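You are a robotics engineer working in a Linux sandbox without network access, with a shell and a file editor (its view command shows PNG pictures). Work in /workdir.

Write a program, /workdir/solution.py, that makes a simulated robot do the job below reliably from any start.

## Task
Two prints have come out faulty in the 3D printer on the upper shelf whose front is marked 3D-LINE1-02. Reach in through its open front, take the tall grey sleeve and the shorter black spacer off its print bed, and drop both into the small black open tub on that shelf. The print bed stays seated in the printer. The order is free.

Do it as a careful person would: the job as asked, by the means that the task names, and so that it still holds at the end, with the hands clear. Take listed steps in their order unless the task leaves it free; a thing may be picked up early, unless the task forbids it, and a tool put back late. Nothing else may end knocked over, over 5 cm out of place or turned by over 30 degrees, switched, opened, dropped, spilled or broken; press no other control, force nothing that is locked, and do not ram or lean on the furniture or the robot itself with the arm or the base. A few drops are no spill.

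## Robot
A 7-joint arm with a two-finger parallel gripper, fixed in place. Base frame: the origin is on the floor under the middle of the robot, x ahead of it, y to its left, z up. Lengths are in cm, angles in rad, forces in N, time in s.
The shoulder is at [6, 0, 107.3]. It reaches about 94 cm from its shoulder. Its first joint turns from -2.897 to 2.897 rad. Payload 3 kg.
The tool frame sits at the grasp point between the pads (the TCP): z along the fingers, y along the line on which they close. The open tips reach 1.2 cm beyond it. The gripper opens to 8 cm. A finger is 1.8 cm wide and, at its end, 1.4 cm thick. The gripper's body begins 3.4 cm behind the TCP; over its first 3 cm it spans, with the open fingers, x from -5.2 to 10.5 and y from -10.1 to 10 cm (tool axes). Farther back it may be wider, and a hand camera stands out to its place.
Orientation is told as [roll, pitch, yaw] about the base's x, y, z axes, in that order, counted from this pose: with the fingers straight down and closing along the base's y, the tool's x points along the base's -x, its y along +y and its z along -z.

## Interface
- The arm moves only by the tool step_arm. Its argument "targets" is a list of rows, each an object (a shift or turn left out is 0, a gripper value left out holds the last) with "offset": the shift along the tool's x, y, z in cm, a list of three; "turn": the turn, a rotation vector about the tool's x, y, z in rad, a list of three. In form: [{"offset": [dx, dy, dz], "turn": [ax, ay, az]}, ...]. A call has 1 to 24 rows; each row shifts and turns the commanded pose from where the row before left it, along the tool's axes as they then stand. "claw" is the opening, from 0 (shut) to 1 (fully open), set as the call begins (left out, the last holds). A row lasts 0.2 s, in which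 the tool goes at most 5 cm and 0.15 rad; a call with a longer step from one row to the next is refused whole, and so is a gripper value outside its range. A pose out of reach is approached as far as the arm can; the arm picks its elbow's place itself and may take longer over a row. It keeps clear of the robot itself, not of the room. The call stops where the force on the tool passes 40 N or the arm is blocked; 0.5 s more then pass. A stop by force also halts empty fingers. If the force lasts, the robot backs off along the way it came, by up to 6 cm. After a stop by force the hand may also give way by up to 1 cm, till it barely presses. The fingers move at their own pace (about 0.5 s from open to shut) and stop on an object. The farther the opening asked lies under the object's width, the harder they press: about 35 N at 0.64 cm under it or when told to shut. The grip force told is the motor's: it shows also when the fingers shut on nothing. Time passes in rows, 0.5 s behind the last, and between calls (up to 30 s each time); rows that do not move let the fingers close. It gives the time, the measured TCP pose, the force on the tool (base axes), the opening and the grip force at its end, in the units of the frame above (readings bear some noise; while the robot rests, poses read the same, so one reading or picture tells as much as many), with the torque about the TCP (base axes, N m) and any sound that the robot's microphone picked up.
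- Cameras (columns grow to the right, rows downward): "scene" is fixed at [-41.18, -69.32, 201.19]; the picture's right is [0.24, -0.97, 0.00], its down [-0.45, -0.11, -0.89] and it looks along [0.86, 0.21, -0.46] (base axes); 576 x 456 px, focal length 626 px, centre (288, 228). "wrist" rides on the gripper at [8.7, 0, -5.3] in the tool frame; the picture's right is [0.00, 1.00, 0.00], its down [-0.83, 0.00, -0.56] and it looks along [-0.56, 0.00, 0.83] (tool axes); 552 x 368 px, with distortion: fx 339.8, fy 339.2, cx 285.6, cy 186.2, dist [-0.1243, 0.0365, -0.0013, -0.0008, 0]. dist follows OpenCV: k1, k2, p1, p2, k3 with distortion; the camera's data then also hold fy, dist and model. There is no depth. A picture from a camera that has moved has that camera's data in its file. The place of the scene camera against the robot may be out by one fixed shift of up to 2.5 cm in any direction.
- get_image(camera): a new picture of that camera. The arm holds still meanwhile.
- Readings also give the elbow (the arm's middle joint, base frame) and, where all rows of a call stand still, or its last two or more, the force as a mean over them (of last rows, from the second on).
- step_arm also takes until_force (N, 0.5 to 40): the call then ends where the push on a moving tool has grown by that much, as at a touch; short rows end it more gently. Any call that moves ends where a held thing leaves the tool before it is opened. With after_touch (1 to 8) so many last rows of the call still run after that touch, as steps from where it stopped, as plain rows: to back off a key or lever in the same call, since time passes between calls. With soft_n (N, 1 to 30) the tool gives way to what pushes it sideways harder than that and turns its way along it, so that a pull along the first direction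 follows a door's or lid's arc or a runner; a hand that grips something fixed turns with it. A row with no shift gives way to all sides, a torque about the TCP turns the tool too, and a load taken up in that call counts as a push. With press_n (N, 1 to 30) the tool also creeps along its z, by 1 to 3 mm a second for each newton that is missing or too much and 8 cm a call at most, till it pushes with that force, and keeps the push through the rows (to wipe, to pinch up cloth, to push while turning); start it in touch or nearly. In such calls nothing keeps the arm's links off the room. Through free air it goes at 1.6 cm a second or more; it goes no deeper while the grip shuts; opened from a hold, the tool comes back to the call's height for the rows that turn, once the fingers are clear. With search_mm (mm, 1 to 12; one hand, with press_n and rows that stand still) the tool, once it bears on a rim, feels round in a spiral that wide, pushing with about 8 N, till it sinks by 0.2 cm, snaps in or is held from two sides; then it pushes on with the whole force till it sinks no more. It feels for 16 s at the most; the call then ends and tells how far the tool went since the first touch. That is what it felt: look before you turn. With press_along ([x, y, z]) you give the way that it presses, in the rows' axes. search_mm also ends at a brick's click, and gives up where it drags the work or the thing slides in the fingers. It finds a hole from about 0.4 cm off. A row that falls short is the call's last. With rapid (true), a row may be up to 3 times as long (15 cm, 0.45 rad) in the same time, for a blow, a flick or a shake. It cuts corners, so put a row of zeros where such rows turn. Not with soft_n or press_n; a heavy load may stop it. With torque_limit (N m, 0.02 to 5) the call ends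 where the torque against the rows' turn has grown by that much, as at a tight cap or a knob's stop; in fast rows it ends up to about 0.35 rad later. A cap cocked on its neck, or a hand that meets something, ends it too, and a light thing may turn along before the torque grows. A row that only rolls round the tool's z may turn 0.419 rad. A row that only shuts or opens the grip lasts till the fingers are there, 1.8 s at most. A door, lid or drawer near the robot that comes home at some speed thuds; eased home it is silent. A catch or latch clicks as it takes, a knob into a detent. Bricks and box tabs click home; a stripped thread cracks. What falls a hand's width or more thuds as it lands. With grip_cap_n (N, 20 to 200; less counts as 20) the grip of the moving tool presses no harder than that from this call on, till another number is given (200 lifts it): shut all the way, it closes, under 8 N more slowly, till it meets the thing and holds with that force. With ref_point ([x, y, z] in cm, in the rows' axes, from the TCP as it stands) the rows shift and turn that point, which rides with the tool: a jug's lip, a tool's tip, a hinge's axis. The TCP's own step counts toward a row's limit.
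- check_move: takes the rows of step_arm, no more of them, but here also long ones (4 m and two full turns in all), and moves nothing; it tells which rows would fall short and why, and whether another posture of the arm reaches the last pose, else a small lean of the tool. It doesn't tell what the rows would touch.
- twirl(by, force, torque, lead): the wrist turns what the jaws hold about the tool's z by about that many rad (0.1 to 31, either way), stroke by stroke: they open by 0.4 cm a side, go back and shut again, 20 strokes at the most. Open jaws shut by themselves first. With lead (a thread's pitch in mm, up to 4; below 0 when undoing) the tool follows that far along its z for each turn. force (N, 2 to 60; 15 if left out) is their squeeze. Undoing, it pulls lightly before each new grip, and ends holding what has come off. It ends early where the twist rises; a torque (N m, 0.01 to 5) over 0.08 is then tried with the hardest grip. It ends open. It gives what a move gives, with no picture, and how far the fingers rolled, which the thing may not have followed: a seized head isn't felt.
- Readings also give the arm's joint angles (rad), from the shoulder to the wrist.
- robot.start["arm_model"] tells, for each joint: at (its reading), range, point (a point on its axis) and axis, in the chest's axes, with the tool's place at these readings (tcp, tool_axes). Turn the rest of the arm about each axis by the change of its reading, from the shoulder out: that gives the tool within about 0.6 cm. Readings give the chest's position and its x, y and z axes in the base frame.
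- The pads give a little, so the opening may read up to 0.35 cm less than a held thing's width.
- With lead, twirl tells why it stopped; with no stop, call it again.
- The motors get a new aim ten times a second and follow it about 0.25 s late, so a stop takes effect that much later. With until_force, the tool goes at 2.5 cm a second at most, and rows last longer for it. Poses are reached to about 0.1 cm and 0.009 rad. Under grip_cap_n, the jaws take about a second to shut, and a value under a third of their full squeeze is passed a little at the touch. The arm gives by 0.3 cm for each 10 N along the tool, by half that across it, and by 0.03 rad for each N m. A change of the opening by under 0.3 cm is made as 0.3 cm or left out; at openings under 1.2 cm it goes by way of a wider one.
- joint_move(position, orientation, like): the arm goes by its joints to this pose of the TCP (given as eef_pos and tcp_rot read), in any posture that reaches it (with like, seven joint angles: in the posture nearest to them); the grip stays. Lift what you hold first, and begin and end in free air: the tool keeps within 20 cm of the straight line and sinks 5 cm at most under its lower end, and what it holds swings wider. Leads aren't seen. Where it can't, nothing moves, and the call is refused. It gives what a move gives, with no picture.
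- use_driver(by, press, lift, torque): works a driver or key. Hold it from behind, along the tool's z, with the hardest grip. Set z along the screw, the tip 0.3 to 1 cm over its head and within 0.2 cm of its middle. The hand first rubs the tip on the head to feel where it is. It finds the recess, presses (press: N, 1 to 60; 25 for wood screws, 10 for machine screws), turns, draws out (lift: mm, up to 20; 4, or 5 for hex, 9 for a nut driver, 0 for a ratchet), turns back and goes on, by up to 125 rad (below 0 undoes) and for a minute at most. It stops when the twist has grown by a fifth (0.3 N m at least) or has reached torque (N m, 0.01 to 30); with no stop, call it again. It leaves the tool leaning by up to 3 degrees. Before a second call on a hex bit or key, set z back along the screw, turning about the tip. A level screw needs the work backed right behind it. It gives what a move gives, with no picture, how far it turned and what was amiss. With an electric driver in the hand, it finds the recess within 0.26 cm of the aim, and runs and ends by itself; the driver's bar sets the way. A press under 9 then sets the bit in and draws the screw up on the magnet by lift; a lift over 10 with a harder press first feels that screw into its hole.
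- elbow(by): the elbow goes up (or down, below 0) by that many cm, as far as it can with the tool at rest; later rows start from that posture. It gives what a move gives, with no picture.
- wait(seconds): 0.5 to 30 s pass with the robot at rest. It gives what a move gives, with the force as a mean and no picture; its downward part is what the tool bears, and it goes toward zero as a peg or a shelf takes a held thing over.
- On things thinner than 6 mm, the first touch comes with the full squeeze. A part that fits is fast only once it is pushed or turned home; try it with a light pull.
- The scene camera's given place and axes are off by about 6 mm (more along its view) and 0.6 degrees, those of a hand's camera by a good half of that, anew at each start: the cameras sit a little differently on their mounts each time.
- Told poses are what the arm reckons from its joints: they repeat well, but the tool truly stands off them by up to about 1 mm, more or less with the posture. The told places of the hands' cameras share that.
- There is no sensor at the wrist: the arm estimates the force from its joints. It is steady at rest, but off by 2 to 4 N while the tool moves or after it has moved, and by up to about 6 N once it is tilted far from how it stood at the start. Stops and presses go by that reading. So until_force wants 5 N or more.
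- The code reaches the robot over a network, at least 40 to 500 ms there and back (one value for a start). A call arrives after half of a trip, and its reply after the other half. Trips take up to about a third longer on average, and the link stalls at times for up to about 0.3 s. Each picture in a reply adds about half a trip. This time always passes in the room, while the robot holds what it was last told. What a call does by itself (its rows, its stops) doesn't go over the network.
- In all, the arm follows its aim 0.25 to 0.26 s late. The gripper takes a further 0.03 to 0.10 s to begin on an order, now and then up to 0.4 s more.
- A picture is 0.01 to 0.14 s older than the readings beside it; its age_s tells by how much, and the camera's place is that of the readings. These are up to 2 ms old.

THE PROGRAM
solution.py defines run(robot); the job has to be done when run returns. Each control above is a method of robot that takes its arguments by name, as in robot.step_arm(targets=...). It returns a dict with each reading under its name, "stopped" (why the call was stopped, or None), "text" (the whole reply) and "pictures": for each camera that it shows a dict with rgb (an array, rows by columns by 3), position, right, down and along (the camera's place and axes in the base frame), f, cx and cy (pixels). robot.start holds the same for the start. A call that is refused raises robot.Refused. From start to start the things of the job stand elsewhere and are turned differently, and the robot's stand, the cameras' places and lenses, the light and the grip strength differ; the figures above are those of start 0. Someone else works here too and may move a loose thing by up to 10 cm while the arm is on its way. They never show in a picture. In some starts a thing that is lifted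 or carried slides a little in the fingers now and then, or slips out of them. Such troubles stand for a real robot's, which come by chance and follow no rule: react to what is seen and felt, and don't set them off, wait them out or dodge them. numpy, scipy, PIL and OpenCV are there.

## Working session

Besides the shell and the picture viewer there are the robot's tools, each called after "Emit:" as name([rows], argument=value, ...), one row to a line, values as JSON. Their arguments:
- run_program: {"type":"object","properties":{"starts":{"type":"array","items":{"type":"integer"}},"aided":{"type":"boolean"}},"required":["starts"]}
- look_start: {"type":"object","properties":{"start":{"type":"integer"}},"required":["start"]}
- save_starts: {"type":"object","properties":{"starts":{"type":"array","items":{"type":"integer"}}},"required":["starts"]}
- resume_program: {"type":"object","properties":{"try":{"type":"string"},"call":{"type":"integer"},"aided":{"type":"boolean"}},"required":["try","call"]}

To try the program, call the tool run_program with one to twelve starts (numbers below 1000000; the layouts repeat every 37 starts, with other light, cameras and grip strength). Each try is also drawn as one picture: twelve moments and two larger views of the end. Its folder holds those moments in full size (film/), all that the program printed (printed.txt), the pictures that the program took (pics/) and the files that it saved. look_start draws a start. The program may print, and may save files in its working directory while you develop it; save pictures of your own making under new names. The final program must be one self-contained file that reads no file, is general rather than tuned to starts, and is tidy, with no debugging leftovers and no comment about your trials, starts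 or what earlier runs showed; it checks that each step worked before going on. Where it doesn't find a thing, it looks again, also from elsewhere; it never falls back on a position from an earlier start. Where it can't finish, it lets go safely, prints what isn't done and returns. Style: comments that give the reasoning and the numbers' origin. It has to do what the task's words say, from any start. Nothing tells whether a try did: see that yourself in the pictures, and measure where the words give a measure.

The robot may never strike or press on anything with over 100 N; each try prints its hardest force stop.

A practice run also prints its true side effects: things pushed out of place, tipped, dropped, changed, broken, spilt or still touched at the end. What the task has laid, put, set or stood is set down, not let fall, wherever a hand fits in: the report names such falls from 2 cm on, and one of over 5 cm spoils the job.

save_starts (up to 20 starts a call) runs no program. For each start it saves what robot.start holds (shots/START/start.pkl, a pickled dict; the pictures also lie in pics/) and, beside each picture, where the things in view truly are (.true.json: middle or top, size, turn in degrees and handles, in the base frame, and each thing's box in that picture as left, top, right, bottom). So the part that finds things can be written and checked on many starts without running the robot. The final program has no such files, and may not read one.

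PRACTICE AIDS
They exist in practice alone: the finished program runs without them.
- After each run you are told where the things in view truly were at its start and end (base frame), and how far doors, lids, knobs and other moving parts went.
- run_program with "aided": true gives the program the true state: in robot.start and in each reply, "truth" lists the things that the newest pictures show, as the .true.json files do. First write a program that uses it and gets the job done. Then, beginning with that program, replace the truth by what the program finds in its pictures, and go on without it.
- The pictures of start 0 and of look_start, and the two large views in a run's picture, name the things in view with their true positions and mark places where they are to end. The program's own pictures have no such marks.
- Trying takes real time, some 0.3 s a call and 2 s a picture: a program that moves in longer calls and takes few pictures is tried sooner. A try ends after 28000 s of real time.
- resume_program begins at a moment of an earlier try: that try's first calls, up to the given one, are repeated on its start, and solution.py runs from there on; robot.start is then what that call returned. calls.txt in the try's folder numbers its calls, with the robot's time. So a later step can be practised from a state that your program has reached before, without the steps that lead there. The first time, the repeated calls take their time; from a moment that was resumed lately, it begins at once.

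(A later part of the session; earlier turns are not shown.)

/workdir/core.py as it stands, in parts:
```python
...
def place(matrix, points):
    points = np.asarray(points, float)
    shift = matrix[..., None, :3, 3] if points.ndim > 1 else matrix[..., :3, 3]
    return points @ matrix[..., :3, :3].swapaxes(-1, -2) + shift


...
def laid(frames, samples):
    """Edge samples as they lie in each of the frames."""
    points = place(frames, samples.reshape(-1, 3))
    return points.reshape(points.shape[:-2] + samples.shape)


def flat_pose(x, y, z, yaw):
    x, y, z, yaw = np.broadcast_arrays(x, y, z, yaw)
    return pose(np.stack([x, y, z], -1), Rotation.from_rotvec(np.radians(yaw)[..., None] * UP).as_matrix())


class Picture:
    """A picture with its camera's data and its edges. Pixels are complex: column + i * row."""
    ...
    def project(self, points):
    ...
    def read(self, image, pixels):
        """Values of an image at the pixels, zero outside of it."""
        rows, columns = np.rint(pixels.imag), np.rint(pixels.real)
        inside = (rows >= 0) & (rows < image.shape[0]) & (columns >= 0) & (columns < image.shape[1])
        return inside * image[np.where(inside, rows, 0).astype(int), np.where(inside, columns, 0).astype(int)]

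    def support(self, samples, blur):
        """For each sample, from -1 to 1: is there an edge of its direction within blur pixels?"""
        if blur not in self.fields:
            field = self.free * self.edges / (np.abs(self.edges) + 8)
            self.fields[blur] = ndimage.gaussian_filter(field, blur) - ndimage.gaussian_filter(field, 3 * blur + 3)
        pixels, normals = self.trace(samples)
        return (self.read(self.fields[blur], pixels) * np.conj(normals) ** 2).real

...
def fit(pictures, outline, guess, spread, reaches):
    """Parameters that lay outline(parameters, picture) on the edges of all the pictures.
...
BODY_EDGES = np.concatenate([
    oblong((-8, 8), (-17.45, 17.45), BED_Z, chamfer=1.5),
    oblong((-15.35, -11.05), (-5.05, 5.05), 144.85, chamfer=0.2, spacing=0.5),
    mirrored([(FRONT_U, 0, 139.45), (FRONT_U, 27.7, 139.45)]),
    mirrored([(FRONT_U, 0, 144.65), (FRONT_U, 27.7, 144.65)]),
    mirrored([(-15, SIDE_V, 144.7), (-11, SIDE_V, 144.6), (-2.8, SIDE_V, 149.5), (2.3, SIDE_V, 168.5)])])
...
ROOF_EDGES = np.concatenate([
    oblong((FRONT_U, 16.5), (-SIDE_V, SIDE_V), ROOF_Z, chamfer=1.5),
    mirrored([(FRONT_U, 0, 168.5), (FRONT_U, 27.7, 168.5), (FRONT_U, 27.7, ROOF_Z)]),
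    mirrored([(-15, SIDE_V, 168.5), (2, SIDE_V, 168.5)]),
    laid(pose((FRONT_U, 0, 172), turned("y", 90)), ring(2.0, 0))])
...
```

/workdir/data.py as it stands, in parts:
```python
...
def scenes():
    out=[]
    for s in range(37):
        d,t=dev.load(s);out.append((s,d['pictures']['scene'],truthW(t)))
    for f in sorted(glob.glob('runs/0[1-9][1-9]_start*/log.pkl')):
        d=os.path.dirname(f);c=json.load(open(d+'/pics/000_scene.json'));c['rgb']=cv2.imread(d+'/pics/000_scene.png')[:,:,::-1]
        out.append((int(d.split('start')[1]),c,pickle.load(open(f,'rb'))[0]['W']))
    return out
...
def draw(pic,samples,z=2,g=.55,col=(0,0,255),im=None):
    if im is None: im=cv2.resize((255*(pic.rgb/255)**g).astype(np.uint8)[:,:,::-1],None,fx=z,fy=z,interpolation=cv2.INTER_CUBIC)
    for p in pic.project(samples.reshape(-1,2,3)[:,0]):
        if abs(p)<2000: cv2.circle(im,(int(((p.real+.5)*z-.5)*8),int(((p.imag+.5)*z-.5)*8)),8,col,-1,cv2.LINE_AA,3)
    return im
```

```bash
cd /workdir && cat cal.py dry.py why.py logsheet.py; ls runs; cat p1.txt | head -40
```

```text
from data import *
np.set_printoptions(suppress=True,precision=2,linewidth=200)
L=dict(logs())
# each line: name, a, b, directions in which it may be off
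U,V,Z=np.eye(3)
lines=[]
for u in(-8,8):lines.append([f'bed u{u}',(u,-16,BED_Z),(u,16,BED_Z),[U]])
for v in(-17.5,17.5):lines.append([f'bed v{v}',(-6.5,v,BED_Z),(6.5,v,BED_Z),[V]])
for v in range(-14,15,4):lines.append([f'grid v{v}',(-4.4,v,BED_Z),(6.6,v,BED_Z),[V]])
for u in np.linspace(-4.4,6.6,4):lines.append([f'grid u{u:.2f}',(u,-14,BED_Z),(u,14,BED_Z),[U]])
for u in(-15.3,-10.9):lines.append([f'disp u{u}',(u,-4.8,DECK_Z),(u,4.8,DECK_Z),[U,Z]])
for v in(-5.05,5.05):lines.append([f'disp v{v}',(-15.1,v,DECK_Z),(-11.1,v,DECK_Z),[V]])
for z in(139.4,DECK_Z):lines.append([f'base z{z}',(-16.5,-27,z),(-16.5,27,z),[U,Z]])
for s in(-1,):
    lines.append([f'wall0 {s}',(-15,s*29.2,DECK_Z),(-11,s*29.2,DECK_Z),[V,Z]])
    lines.append([f'wall1 {s}',(-11,s*29.2,DECK_Z),(-3,s*29.2,149.7),[V,Z]])
    lines.append([f'wall2 {s}',(-3,s*29.2,149.7),(2,s*29.2,168.5),[V,U]])
S=[strokes(l[1:3],.5 if 'disp' in l[0] else 1) for l in lines];ids=np.concatenate([[i]*len(s) for i,s in enumerate(S)]);S=np.concatenate(S)
off=np.zeros((len(lines),3))
P={}
for s,log in L.items():
    P[s]=[]
    for e in log:
        if e['tag'] in('survey','tub1','tub2','bed','ready') and len(P[s])<5:
            p=Picture(e['cam']);p.free[280:]=0;P[s].append(p)
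def small(x):return pose(x[:3],Rotation.from_rotvec(np.radians(x[3:6])).as_matrix())
M={s:np.zeros(6) for s in L}
for it in range(4):
    rows=[];rhs=[];dofs=[(i,d) for i,l in enumerate(lines) for d in l[3]]
    A=np.zeros((len(dofs),)*2);b=np.zeros(len(dofs));cnt=np.zeros(len(lines));rms=[]
    for s in L:
        W=L[s][0]['W'];E=S+off[ids][:,None]
        def outline(x,p):return laid(p.camera@np.linalg.inv(small(x))@np.linalg.inv(p.camera)@W,E)
        M[s],share=fit(P[s],outline,np.zeros(6),np.array([.35]*6),(10,5,2.5))
        Js=[];rs=[]
        for p in P[s]:
            px,n,st=p.meet(outline(M[s],p),4)
            def res(x,d=0):return ((p.project(place(p.camera@np.linalg.inv(small(x))@np.linalg.inv(p.camera)@W,E[:,0]+d))-px)/n).real
            r=res(M[s]);w=np.sqrt(np.clip((st-1)/6,0,1)/(1+r**2))/2
            G=[(res(M[s],.01*d)-r)/.01 for d in np.eye(3)]
            J=np.array([(ids==i)*G[np.argmax(d)] for i,d in dofs]+[(res(M[s]+.01*d)-r)/.01 for d in np.eye(6)]).T
            Js.append(J*w[:,None]);rs.append(r*w);cnt+=np.bincount(ids,4*w*w);rms.append(np.median(np.abs(r[st>7])) if (st>7).any() else 0)
        J=np.vstack(Js);r=np.concatenate(rs);H=J.T@J;g=J.T@r;k=len(dofs)
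        H[k:,k:]+=np.eye(6)/.35**2;g[k:]+=M[s]/.35**2
        K=H[:k,k:]@np.linalg.inv(H[k:,k:]);A+=H[:k,:k]-K@H[k:,:k];b+=g[:k]-K@g[k:]
    d=-np.linalg.solve(A+np.eye(k)*4,b)
    for (i,dd),x in zip(dofs,d):off[i]+=x*dd
    print(it,np.mean(rms),np.mean(list(M.values()),0),np.std(list(M.values()),0))
for l,o,c in zip(lines,off,cnt):print(l[0],o,int(c))
pickle.dump(M,open('mounts.pkl','wb'))
import sys,time,dev,os,importlib,copy
import solution as S
from solution import *
class R:
    class Refused(Exception):pass
    def __init__(s,k,shift=None):
        d,t=dev.load(k);d['truth']=t;s.start=d;s.q=np.array(d['joint angles']);s.w=8;s.t=0;s.T=link_frames(s.q)[TOOL]
        o,a=dev.frame_from_truth(t);s.a=Arm(s);s.a.printer=pose(o,dev.rz(a));s.worst=[];s.truth=copy.deepcopy(t)
        if shift:
            for x in s.truth:
                if x['name']==shift[0] and x['centre'][2]>148:x['centre']=list(x['centre']+dev.rz(a)@[shift[1],shift[2],0])
    def reply(s):
        T=link_frames(s.q)[TOOL]
        return {'clock':s.t,'stopped':None,'eef_pos':T[:3,3],'tcp_rot':Rotation.from_matrix(T[:3,:3]@FINGERS_DOWN).as_euler('xyz'),'joint angles':s.q,'force':0,'text':'elbow','grip_width':s.w,'finger_force':0}
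    def step_arm(s,targets,claw=None,**k):
        P=[]
        for r in targets:
            assert np.linalg.norm(r.get('offset',0))<=5 and np.linalg.norm(r.get('turn',0))<=0.15
            s.T=s.T@pose(r.get('offset',[0,0,0]),Rotation.from_rotvec(r.get('turn',[0,0,0])).as_matrix());P.append(s.T)
        if claw is not None:s.w=max(8*claw,2.2)
        s.a.opening=s.w
        sl,q=s.a.foresee((np.linalg.inv(s.a.printer)@np.array(P))[None],s.q);s.q=q[0,-1];s.worst.append(sl.min());s.t+=0.2*len(P)+.7
        return s.reply()
    def elbow(s,by):
        print('ELBOW',by);s.q=swing_elbow(s.q,by)[-1];return s.reply()
    def get_image(s,camera):return {'pictures':{camera:0},'truth':s.truth}
    def wait(s,**k):pass
if __name__=='__main__':
  for k in sys.argv[1:]:
    k=k.split(':');sh=('printed '+k[1],float(k[2]),float(k[3])) if len(k)>1 else None
    t0=time.time();r=R(int(k[0]),sh);print('=====',k);S.run(r);print('worst',np.round(min(r.worst),1),r.q,'%.0fs'%(time.time()-t0),round(r.t),flush=True)
import numpy as np
def why(S,arm,path,joints=None):
    post,miss=S.replay(arm.joints if joints is None else joints,(arm.printer@path)[None])
    balls=arm.balls();fr=S.link_frames(post[0]);out=[]
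    for i in range(len(path)):
        c=np.array([S.place(fr[i,int(b[0])],b[1:4]) for b in balls]);cl=S.place(np.linalg.inv(arm.printer),c)
        best=(9e9,)
        for j,bx in enumerate(S.FURNITURE+arm.things+S.MAST):
            g=S.gaps(c if j>=len(S.FURNITURE+arm.things) else cl,[bx])-balls[:,4]-balls[:,5];k=g.argmin()
            if g[k]<best[0]:best=(round(g[k],1),j,balls[k].tolist(),cl[k].round(1).tolist())
        print(i,path[i][:3,3].round(1),best,'miss %.2f'%miss[0,i],post[0,i].round(2))
import sys,pickle,numpy as np,cv2,dev
log=pickle.load(open(f'runs/{sys.argv[1]}/log.pkl','rb'))
sel=[e for e in log if e['cam']['rgb'].shape[1]==552]
if len(sys.argv)>2: sel=[sel[int(k)] for k in sys.argv[2].split(',')]
g=float(sys.argv[3]) if len(sys.argv)>3 else 0.55
ims=[]
for e in sel:
    im=dev.show(e['cam'],g);cv2.putText(im,e['tag'],(5,20),0,0.7,(0,255,255),2);ims.append(im)
while len(ims)%3:ims.append(ims[0]*0)
cv2.imwrite('view/s.png',np.vstack([np.hstack(ims[i:i+3]) for i in range(0,len(ims),3)]))
print([e['tag'] for e in log])
002_start1
004_start23
005_start14
005_start19
006_start1
006_start2
006_start3
007_start3
008_start14
009_start14
010_start5
011_start37
011_start38
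011_start39
011_start40
011_start41
011_start42
011_start43
011_start44
011_start45
011_start46
011_start47
011_start48
012_start49
012_start50
012_start51
012_start52
012_start53
012_start54
012_start55
012_start56
012_start57
012_start58
012_start59
012_start60
[np.float64(0.51), np.float64(0.46), np.float64(0.57), np.float64(0.59), np.float64(0.48)] 1.4 0 [  4.9 -41.7] -48.2 share 0.59  1.9s
[np.float64(0.48), np.float64(0.46), np.float64(0.77), np.float64(0.47), np.float64(0.44)] -0.0 2 [1.9 0.1] -0.2 share 0.77  1.9s
[np.float64(0.73), np.float64(0.68), np.float64(0.69), np.float64(0.68), np.float64(0.66)] 0.3 4 [2.7 1.2] 0.9 share 0.73  1.9s
[np.float64(0.61), np.float64(0.41), np.float64(0.25), np.float64(0.19), np.float64(0.52)] -0.1 6 [-0.8 -2.2] -0.4 share 0.61  2.0s
[np.float64(0.78), np.float64(0.51), np.float64(0.59), np.float64(0.43), np.float64(0.78)] -0.1 8 [-1.5  0.6] 0.6 share 0.78  2.0s
[np.float64(0.82), np.float64(0.82), np.float64(0.58), np.float64(0.48), np.float64(0.33)] -0.1 10 [-0.8  0.3] 0.0 share 0.82  2.2s
[np.float64(0.71), np.float64(0.45), np.float64(0.49), np.float64(0.72), np.float64(0.45)] -1.3 12 [-2.1  0.8] 0.1 share 0.72  2.0s
[np.float64(0.85), np.float64(0.86), np.float64(0.46), np.float64(0.46), np.float64(0.85)] 0.1 14 [1.2 2.4] -0.2 share 0.86  1.9s
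[np.float64(0.74), np.float64(0.49), np.float64(0.48), np.float64(0.51), np.float64(0.52)] -0.4 16 [-0.9  1.1] -0.2 share 0.74  1.9s
[np.float64(0.59), np.float64(0.23), np.float64(0.57), np.float64(0.58), np.float64(0.58)] 0.2 18 [1.3 3.5] 0.3 share 0.59  1.9s
[np.float64(0.74), np.float64(0.44), np.float64(0.44), np.float64(0.29), np.float64(0.4)] 0.9 20 [-0.4  1.8] 0.0 share 0.74  1.9s
[np.float64(0.67), np.float64(0.66), np.float64(0.42), np.float64(0.43), np.float64(0.66)] -0.2 22 [-0.1  1.3] -0.5 share 0.67  1.9s
[np.float64(0.8), np.float64(0.55), np.float64(0.69), np.float64(0.48), np.float64(0.67)] 0.4 24 [ 2.2 -1.6] -0.1 share 0.80  1.9s
[np.float64(0.82), np.float64(0.46), np.float64(0.46), np.float64(0.47), np.float64(0.61)] 0.6 26 [-1.8 -0.6] 0.6 share 0.82  1.9s
[np.float64(0.74), np.float64(0.48), np.float64(0.46), np.float64(0.31), np.float64(0.55)] 0.1 28 [-0.9  1.2] -0.5 share 0.74  1.9s
[np.float64(0.87), np.float64(0.51), np.float64(0.5), np.float64(0.83), np.float64(0.45)] 0.7 30 [-2.3  0.1] 0.2 share 0.87  1.9s
[np.float64(0.43), np.float64(0.41), np.float64(0.75), np.float64(0.46), np.float64(0.47)] 0.9 32 [-2.   0.8] -0.1 share 0.75  1.9s
[np.float64(0.83), np.float64(0.82), np.float64(0.47), np.float64(0.51), np.float64(0.41)] 0.0 34 [-0.8  2.5] -0.2 share 0.83  1.9s
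[np.float64(0.7), np.float64(0.46), np.float64(0.43), np.float64(0.21), np.float64(0.38)] -0.2 36 [ 0.2 -0.4] -0.3 share 0.70  2.0s
[np.float64(0.44), np.float64(0.65), np.float64(0.2), np.float64(0.45), np.float64(0.54)] 0.1 38 [ 1.7 -0.1] 0.0 share 0.65  2.0s
[np.float64(0.62), np.float64(0.4), np.float64(0.43), np.float64(0.63), np.float64(0.34)] 0.5 40 [-2.7  1.7] 0.5 share 0.63  1.9s
[np.float64(0.78), np.float64(0.8), np.float64(0.53), np.float64(0.79), np.float64(0.8)] 1.1 42 [-0.5 -1.5] -0.5 share 0.80  2.2s
[np.float64(0.74), np.float64(0.5), np.float64(0.45), np.float64(0.39), np.float64(0.72)] 0.1 44 [ 1.  -0.1] -0.0 share 0.74  1.9s
[np.float64(0.75), np.float64(0.46), np.float64(0.48), np.float64(0.35), np.float64(0.74)] -0.5 46 [-1.2  0.2] 0.3 share 0.75  1.9s
[np.float64(0.75), np.float64(0.69), np.float64(0.72), np.float64(0.37), np.float64(0.52)] -0.5 48 [ 0.1 -2.5] 1.3 share 0.75  1.9s
[np.float64(0.57), np.float64(0.46), np.float64(0.32), np.float64(0.55), np.float64(0.39)] 1.0 50 [ 1.5 -0.3] 0.9 share 0.57  2.0s
[np.float64(0.75), np.float64(0.47), np.float64(0.51), np.float64(0.5), np.float64(0.29)] 1.0 52 [3.  0.6] -0.1 share 0.75  2.0s
[np.float64(0.78), np.float64(0.3), np.float64(0.54), np.float64(0.3), np.float64(0.54)] 1.1 54 [-1.4  0.4] 0.3 share 0.78  2.0s
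[np.float64(0.83), np.float64(0.58), np.float64(0.83), np.float64(0.5), np.float64(0.47)] -0.6 56 [-0.7  0.4] -0.9 share 0.83  2.0s
[np.float64(0.79), np.float64(0.28), np.float64(0.51), np.float64(0.52), np.float64(0.3)] 0.9 58 [0.9 2.4] 0.6 share 0.79  1.9s
[np.float64(0.38), np.float64(0.35), np.float64(0.76), np.float64(0.39), np.float64(0.42)] 0.4 60 [1.9 0.7] -0.3 share 0.76  1.9s
```

View /workdir/start0/pics/000_scene.png

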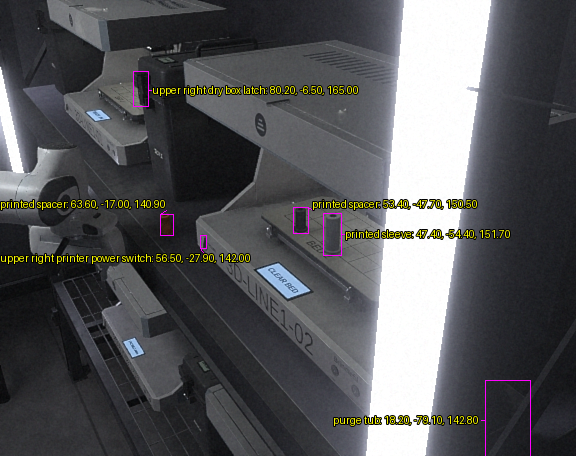

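```bash
cd /workdir && cat > t5.py <<'E'
from data import *
np.set_printoptions(suppress=True,precision=2,linewidth=200)
edges = np.concatenate([BODY_EDGES, ROOF_EDGES])
ims=[]
for s,c,W in scenes():
    p=Picture(c);yaw=np.degrees(np.arctan2(W[1,0],W[0,0]))
    x,sh=fit([p], lambda x, _: laid(flat_pose(*x), edges), (W[0,3],W[1,3],0,yaw), (3, 3, 3, 3), (10,6, 3))
    vis=p.read(p.free,p.project(laid(flat_pose(*x),edges)[:,0])).mean()
    print(s,W[:2,3],round(yaw),'share %.2f vis %.2f tot %.2f'%(sh,vis,sh*vis),'sup6 %.3f sup3 %.3f'%tuple(p.support(laid(flat_pose(*x),edges),b).mean() for b in(6,3)), 'rel',round(yaw-np.degrees(np.arctan2(W[1,3],W[0,3]-6))), round(np.hypot(W[1,3],W[0,3]-6)))
    if s in(0,29,18,50):ims.append(draw(p,laid(flat_pose(*x),edges),z=1))
cv2.imwrite('view/s.png',np.vstack([np.hstack(ims[:2]),np.hstack(ims[2:4])]))
E
OMP_NUM_THREADS=1 python t5.py
```

```text
0 [ 51.57 -56.59] -45 share 0.62 vis 0.99 tot 0.61 sup6 0.106 sup3 0.179 rel 6 73
1 [ 51.57 -42.49] -45 share 0.85 vis 0.99 tot 0.84 sup6 0.140 sup3 0.251 rel -2 62
2 [ 58.57 -42.49] -45 share 0.74 vis 0.83 tot 0.62 sup6 0.135 sup3 0.213 rel -6 68
3 [60.19 55.07] 45 share 0.84 vis 1.00 tot 0.84 sup6 0.157 sup3 0.267 rel 0 77
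4 [ 51.5 -18.6] 0 share 0.72 vis 1.00 tot 0.72 sup6 0.126 sup3 0.220 rel 22 49
5 [61.5 11.4] 0 share 0.75 vis 0.74 tot 0.55 sup6 0.101 sup3 0.175 rel -12 57
6 [66.5 -3.6] 0 share 0.55 vis 0.71 tot 0.39 sup6 0.076 sup3 0.117 rel 3 61
7 [ 37.37 -56.59] -45 share 0.56 vis 1.00 tot 0.56 sup6 0.087 sup3 0.133 rel 16 65
8 [51.5 -8.6] 0 share 0.78 vis 1.00 tot 0.78 sup6 0.149 sup3 0.226 rel 11 46
9 [ 51.57 -56.59] -45 share 0.79 vis 1.00 tot 0.79 sup6 0.167 sup3 0.262 rel 6 73
10 [42.49 44.47] 45 share 0.83 vis 0.92 tot 0.76 sup6 0.148 sup3 0.236 rel -6 58
11 [56.59 37.37] 45 share 0.63 vis 1.00 tot 0.63 sup6 0.130 sup3 0.190 rel 9 63
12 [71.5 11.4] 0 share 0.31 vis 0.94 tot 0.30 sup6 0.044 sup3 0.007 rel -10 66
13 [56.59 58.57] 45 share 0.33 vis 0.93 tot 0.31 sup6 0.079 sup3 0.070 rel -4 77
14 [76.5 -3.6] 0 share 0.55 vis 1.00 tot 0.55 sup6 0.133 sup3 0.167 rel 3 71
15 [61.5  1.4] 0 share 0.69 vis 0.74 tot 0.51 sup6 0.143 sup3 0.199 rel -1 56
16 [ 37.37 -56.59] -45 share 0.74 vis 1.00 tot 0.74 sup6 0.139 sup3 0.218 rel 16 65
17 [49.59 51.57] 45 share 0.30 vis 0.75 tot 0.23 sup6 0.077 sup3 0.078 rel -5 68
18 [35.39 37.37] 45 share 0.23 vis 0.69 tot 0.16 sup6 0.034 sup3 0.030 rel -7 48
19 [51.5 21.4] 0 share 0.83 vis 0.91 tot 0.76 sup6 0.132 sup3 0.213 rel -25 50
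20 [71.5 -3.6] 0 share 0.53 vis 1.00 tot 0.53 sup6 0.100 sup3 0.153 rel 3 66
21 [35.39 44.47] 45 share 0.32 vis 0.69 tot 0.22 sup6 0.033 sup3 0.013 rel -12 53
22 [49.59 23.27] 45 share 0.67 vis 1.00 tot 0.67 sup6 0.156 sup3 0.245 rel 17 49
23 [81.5 -3.6] 0 share 0.64 vis 0.96 tot 0.62 sup6 0.174 sup3 0.260 rel 3 76
24 [71.5 -8.6] 0 share 0.35 vis 1.00 tot 0.35 sup6 0.103 sup3 0.090 rel 7 66
25 [76.5 -3.6] 0 share 0.75 vis 1.00 tot 0.75 sup6 0.175 sup3 0.261 rel 3 71
26 [ 58.57 -42.49] -45 share 0.82 vis 0.86 tot 0.70 sup6 0.151 sup3 0.252 rel -6 68
27 [66.5 -3.6] 0 share 0.85 vis 1.00 tot 0.85 sup6 0.179 sup3 0.295 rel 3 61
28 [ 37.37 -56.59] -45 share 0.70 vis 1.00 tot 0.70 sup6 0.128 sup3 0.201 rel 16 65
29 [56.59 51.57] 45 share 0.70 vis 1.00 tot 0.70 sup6 0.125 sup3 0.206 rel -1 72
30 [61.5 -8.6] 0 share 0.80 vis 1.00 tot 0.80 sup6 0.155 sup3 0.261 rel 9 56
31 [ 51.5 -18.6] 0 share 0.81 vis 1.00 tot 0.81 sup6 0.141 sup3 0.243 rel 22 49
32 [ 65.67 -35.39] -45 share 0.73 vis 0.72 tot 0.52 sup6 0.103 sup3 0.176 rel -14 69
33 [ 56.5 -13.6] 0 share 0.79 vis 1.00 tot 0.79 sup6 0.156 sup3 0.245 rel 15 52
34 [76.5 -3.6] 0 share 0.55 vis 1.00 tot 0.55 sup6 0.119 sup3 0.163 rel 3 71
35 [ 37.37 -56.59] -45 share 0.62 vis 1.00 tot 0.62 sup6 0.138 sup3 0.213 rel 16 65
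36 [61.5  1.4] 0 share 0.70 vis 1.00 tot 0.70 sup6 0.121 sup3 0.217 rel -1 56
37 [ 51.57 -56.59] -45 share 0.67 vis 0.86 tot 0.58 sup6 0.104 sup3 0.175 rel 6 73
38 [ 51.57 -42.49] -45 share 0.42 vis 0.79 tot 0.33 sup6 0.098 sup3 0.135 rel -2 62
39 [ 58.57 -42.49] -45 share 0.54 vis 0.83 tot 0.44 sup6 0.090 sup3 0.129 rel -6 68
40 [60.19 55.07] 45 share 0.35 vis 1.00 tot 0.35 sup6 0.066 sup3 0.053 rel 0 77
41 [ 51.5 -18.6] 0 share 0.40 vis 1.00 tot 0.40 sup6 0.115 sup3 0.102 rel 22 49
42 [61.5 11.4] 0 share 0.64 vis 0.97 tot 0.62 sup6 0.139 sup3 0.216 rel -12 57
43 [66.5 -3.6] 0 share 0.30 vis 1.00 tot 0.30 sup6 0.024 sup3 0.010 rel 3 61
44 [ 37.37 -56.59] -45 share 0.74 vis 1.00 tot 0.74 sup6 0.127 sup3 0.218 rel 16 65
45 [51.5 -8.6] 0 share 0.72 vis 1.00 tot 0.72 sup6 0.143 sup3 0.233 rel 11 46
46 [ 51.57 -56.59] -45 share 0.74 vis 1.00 tot 0.74 sup6 0.129 sup3 0.210 rel 6 73
47 [42.49 44.47] 45 share 0.83 vis 1.00 tot 0.83 sup6 0.142 sup3 0.255 rel -6 58
48 [56.59 37.37] 45 share 0.58 vis 1.00 tot 0.58 sup6 0.080 sup3 0.139 rel 9 63
49 [71.5 11.4] 0 share 0.34 vis 0.70 tot 0.24 sup6 0.025 sup3 -0.004 rel -10 66
50 [56.59 58.57] 45 share 0.28 vis 0.76 tot 0.21 sup6 0.053 sup3 0.046 rel -4 77
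51 [76.5 -3.6] 0 share 0.71 vis 0.70 tot 0.50 sup6 0.123 sup3 0.183 rel 3 71
52 [61.5  1.4] 0 share 0.38 vis 1.00 tot 0.38 sup6 0.027 sup3 0.047 rel -1 56
53 [ 37.37 -56.59] -45 share 0.74 vis 1.00 tot 0.74 sup6 0.133 sup3 0.216 rel 16 65
54 [49.59 51.57] 45 share 0.78 vis 0.71 tot 0.56 sup6 0.127 sup3 0.204 rel -5 68
55 [35.39 37.37] 45 share 0.70 vis 0.71 tot 0.50 sup6 0.100 sup3 0.172 rel -7 48
56 [51.5 21.4] 0 share 0.83 vis 0.92 tot 0.76 sup6 0.160 sup3 0.244 rel -25 50
57 [71.5 -3.6] 0 share 0.78 vis 1.00 tot 0.78 sup6 0.168 sup3 0.251 rel 3 66
58 [35.39 44.47] 45 share 0.45 vis 0.68 tot 0.31 sup6 0.067 sup3 0.077 rel -12 53
59 [49.59 23.27] 45 share 0.55 vis 1.00 tot 0.55 sup6 0.138 sup3 0.249 rel 17 49
60 [81.5 -3.6] 0 share 0.34 vis 0.69 tot 0.23 sup6 0.054 sup3 0.029 rel 3 76
```

View /workdir/view/s.png

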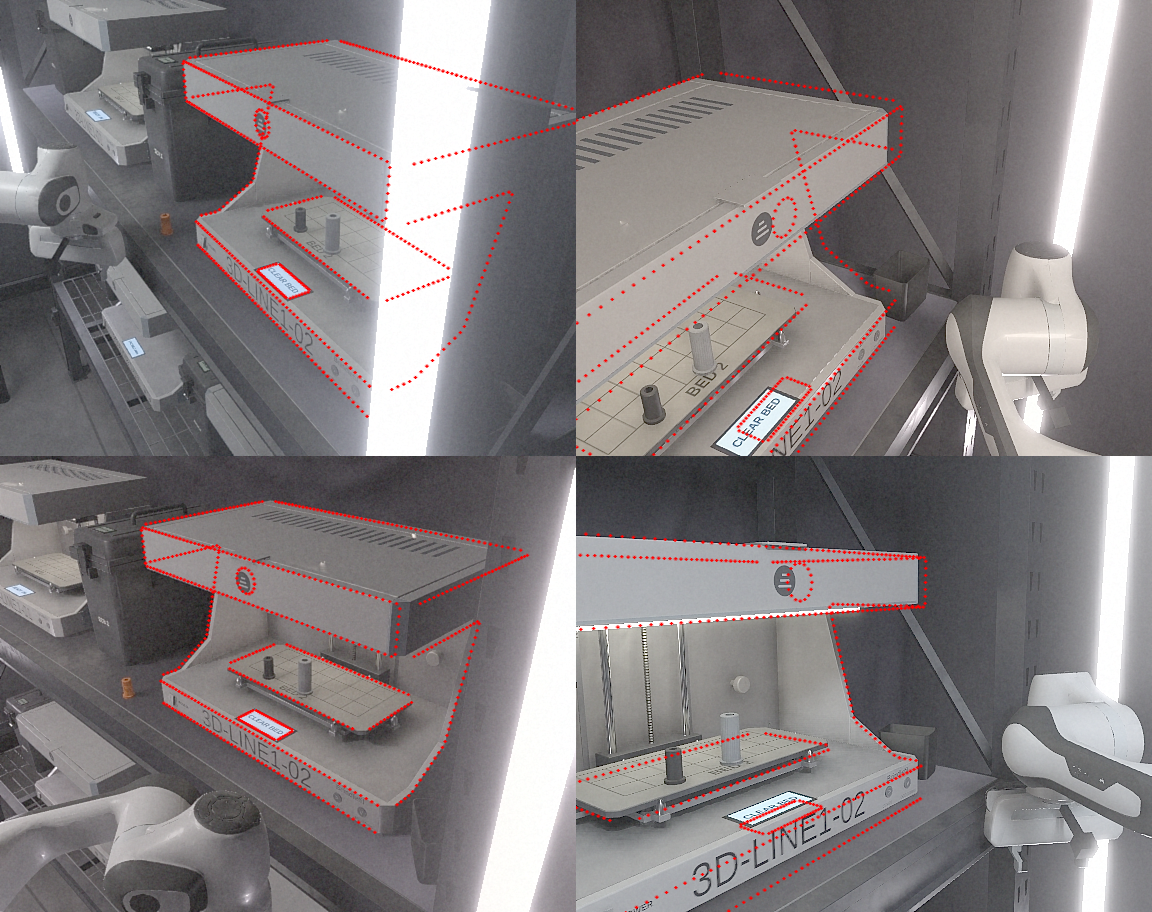

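Emit:
save_starts(starts=[1000,1001,1002,1003,1004,1005,1006,1007,1008,1009,1010,1011,1012,1013,1014,1015,1016,1017,1018,1019])

```text
shots/1000: start.pkl, pics/000_scene.true.json, pics/000_wrist.true.json
shots/1001: start.pkl, pics/000_scene.true.json, pics/000_wrist.true.json
shots/1002: start.pkl, pics/000_scene.true.json, pics/000_wrist.true.json
shots/1003: start.pkl, pics/000_scene.true.json, pics/000_wrist.true.json
shots/1004: start.pkl, pics/000_scene.true.json, pics/000_wrist.true.json
shots/1005: start.pkl, pics/000_scene.true.json, pics/000_wrist.true.json
shots/1006: start.pkl, pics/000_scene.true.json, pics/000_wrist.true.json
shots/1007: start.pkl, pics/000_scene.true.json, pics/000_wrist.true.json
shots/1008: start.pkl, pics/000_scene.true.json, pics/000_wrist.true.json
shots/1009: start.pkl, pics/000_scene.true.json, pics/000_wrist.true.json
shots/1010: start.pkl, pics/000_scene.true.json, pics/000_wrist.true.json
shots/1011: start.pkl, pics/000_scene.true.json, pics/000_wrist.true.json
shots/1012: start.pkl, pics/000_scene.true.json, pics/000_wrist.true.json
shots/1013: start.pkl, pics/000_scene.true.json, pics/000_wrist.true.json
shots/1014: start.pkl, pics/000_scene.true.json, pics/000_wrist.true.json
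shots/1015: start.pkl, pics/000_scene.true.json, pics/000_wrist.true.json
shots/1016: start.pkl, pics/000_scene.true.json, pics/000_wrist.true.json
shots/1017: start.pkl, pics/000_scene.true.json, pics/000_wrist.true.json
shots/1018: start.pkl, pics/000_scene.true.json, pics/000_wrist.true.json
shots/1019: start.pkl, pics/000_scene.true.json, pics/000_wrist.true.json
```

Emit:
save_starts(starts=[1020,1021,1022,1023,1024,1025,1026,1027,1028,1029,1030,1031,1032,1033,1034,1035,1036,1037,1038,1039])

```text
shots/1020: start.pkl, pics/000_scene.true.json, pics/000_wrist.true.json
shots/1021: start.pkl, pics/000_scene.true.json, pics/000_wrist.true.json
shots/1022: start.pkl, pics/000_scene.true.json, pics/000_wrist.true.json
shots/1023: start.pkl, pics/000_scene.true.json, pics/000_wrist.true.json
shots/1024: start.pkl, pics/000_scene.true.json, pics/000_wrist.true.json
shots/1025: start.pkl, pics/000_scene.true.json, pics/000_wrist.true.json
shots/1026: start.pkl, pics/000_scene.true.json, pics/000_wrist.true.json
shots/1027: start.pkl, pics/000_scene.true.json, pics/000_wrist.true.json
shots/1028: start.pkl, pics/000_scene.true.json, pics/000_wrist.true.json
shots/1029: start.pkl, pics/000_scene.true.json, pics/000_wrist.true.json
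shots/1030: start.pkl, pics/000_scene.true.json, pics/000_wrist.true.json
shots/1031: start.pkl, pics/000_scene.true.json, pics/000_wrist.true.json
shots/1032: start.pkl, pics/000_scene.true.json, pics/000_wrist.true.json
shots/1033: start.pkl, pics/000_scene.true.json, pics/000_wrist.true.json
shots/1034: start.pkl, pics/000_scene.true.json, pics/000_wrist.true.json
shots/1035: start.pkl, pics/000_scene.true.json, pics/000_wrist.true.json
shots/1036: start.pkl, pics/000_scene.true.json, pics/000_wrist.true.json
shots/1037: start.pkl, pics/000_scene.true.json, pics/000_wrist.true.json
shots/1038: start.pkl, pics/000_scene.true.json, pics/000_wrist.true.json
shots/1039: start.pkl, pics/000_scene.true.json, pics/000_wrist.true.json
```

```bash
cd /workdir && cat dev.py
```

```text
import pickle, json, numpy as np, cv2
def rz(a):
    c,s=np.cos(a),np.sin(a); return np.array([[c,-s,0],[s,c,0],[0,0,1.]])
def frame_from_truth(things):
    sl=[x for x in things if x['name']=='printed sleeve'][0]
    a=np.radians(sl['yaw']+90)
    R=rz(a); o=np.array([*sl['centre'][:2],0])-R@np.array([-4.5,-1.4,0])
    return o,a
def load(s):
    d=pickle.load(open(f'shots/{s}/start.pkl','rb'))
    t=json.load(open(f'shots/{s}/pics/000_scene.true.json'))['things']
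    return d,t
def project(cam,P):
    P=np.atleast_2d(P)-cam['position'];R=np.array([cam['right'],cam['down'],cam['along']]);c=P@R.T
    x,y=c[:,0]/c[:,2],c[:,1]/c[:,2]
    if 'dist' in cam:
        k1,k2,p1,p2,k3=cam['dist'];r=x*x+y*y;g=1+k1*r+k2*r*r+k3*r**3
        x,y=x*g+2*p1*x*y+p2*(r+2*x*x),y*g+p1*(r+2*y*y)+2*p2*x*y
    return np.c_[cam['f']*x+cam['cx'],cam.get('fy',cam['f'])*y+cam['cy']],c[:,2]
def ray(cam,uv):
    K=np.array([[cam['f'],0,cam['cx']],[0,cam.get('fy',cam['f']),cam['cy']],[0,0,1]])
    n=cv2.undistortPointsIter(np.array(uv,float).reshape(-1,1,2),K,np.array(cam.get('dist',np.zeros(5)),float),None,None,(3,30,1e-8)).reshape(-1,2)
    d=np.c_[n,np.ones(len(n))]@np.array([cam['right'],cam['down'],cam['along']]);return d/np.linalg.norm(d,axis=1)[:,None]
def show(cam,g=0.6,z=1):
    im=(255*(cam['rgb']/255.)**g).astype(np.uint8)[:,:,::-1].copy()
    return cv2.resize(im,None,fx=z,fy=z,interpolation=cv2.INTER_CUBIC)
def local(cam,o,a):
    R=rz(a);c=dict(cam);c['position']=R.T@(np.array(cam['position'])-o)
    for k in('right','down','along'):c[k]=R.T@np.array(cam[k])
    return c
def rectify(cam,org,ex,ey,w,h,ppc,g=0.6):
    xs,ys=np.meshgrid(np.arange(int(w*ppc))/ppc,np.arange(int(h*ppc))/ppc)
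    P=np.array(org)+xs.reshape(-1,1)*np.array(ex)+ys.reshape(-1,1)*np.array(ey)
    uv,z=project(cam,P);
    c=(P-cam['position'])@np.array([cam['right'],cam['down'],cam['along']]).T
    uv[(z<=0)|(np.hypot(c[:,0],c[:,1])>1.4*z)]=-10
    m=uv.reshape(*xs.shape,2).astype(np.float32)
    return cv2.remap(show(cam,g),m[...,0],m[...,1],cv2.INTER_CUBIC)
def ticks(im,x0,sx,y0,sy,ppc,step=5):
    h,w=im.shape[:2]
    for k in range(-300,300):
        x=(k-x0)*sx*ppc;y=(k-y0)*sy*ppc
        if 0<=x<w:
            cv2.line(im,(int(round(x)),0),(int(round(x)),12 if k%step==0 else 5),(0,255,255),1)
            if k%step==0:cv2.putText(im,str(k),(int(x)-10,26),0,0.4,(0,255,255),1)
        if 0<=y<h:
            cv2.line(im,(0,int(round(y))),(12 if k%step==0 else 5,int(round(y))),(0,255,255),1)
            if k%step==0:cv2.putText(im,str(k),(14,int(y)+4),0,0.4,(0,255,255),1)
    return im
def tri(obs):
    A=np.zeros((3,3));b=np.zeros(3)
    for c,uv in obs:
        d=ray(c,[uv])[0];M=np.eye(3)-np.outer(d,d);A+=M;b+=M@c['position']
    P=np.linalg.solve(A,b);return P.round(2),[round(float(np.linalg.norm(project(c,P)[0][0]-uv)),1) for c,uv in obs]
```

```bash
cd /workdir && sed -i "s/    for s in range(37):/    for s in sorted(int(x) for x in os.listdir('shots')):/" data.py && cat > t6.py <<'E'
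from data import *
np.set_printoptions(suppress=True,precision=0,linewidth=200)
ims=[]
for s,c,W in scenes():
    p=Picture(c);q=p.project(place(W,(-13.2,0,144.85)))
    x,y=int(q.real),int(q.imag)
    im=np.pad(c['rgb'],((60,60),(60,60),(0,0)))[y+20:y+100,x+10:x+110]
    if im.shape!=(80,100,3):im=np.zeros((80,100,3),np.uint8)
    im=im[:,:,::-1].copy();cv2.putText(im,str(s),(2,12),0,0.4,(0,255,255),1);ims.append(im)
while len(ims)%12:ims.append(ims[0]*0)
cv2.imwrite('view/s.png',np.vstack([np.hstack(ims[i:i+12]) for i in range(0,len(ims),12)]))
E
OMP_NUM_THREADS=1 python t6.py
```

```text
(no output)
```

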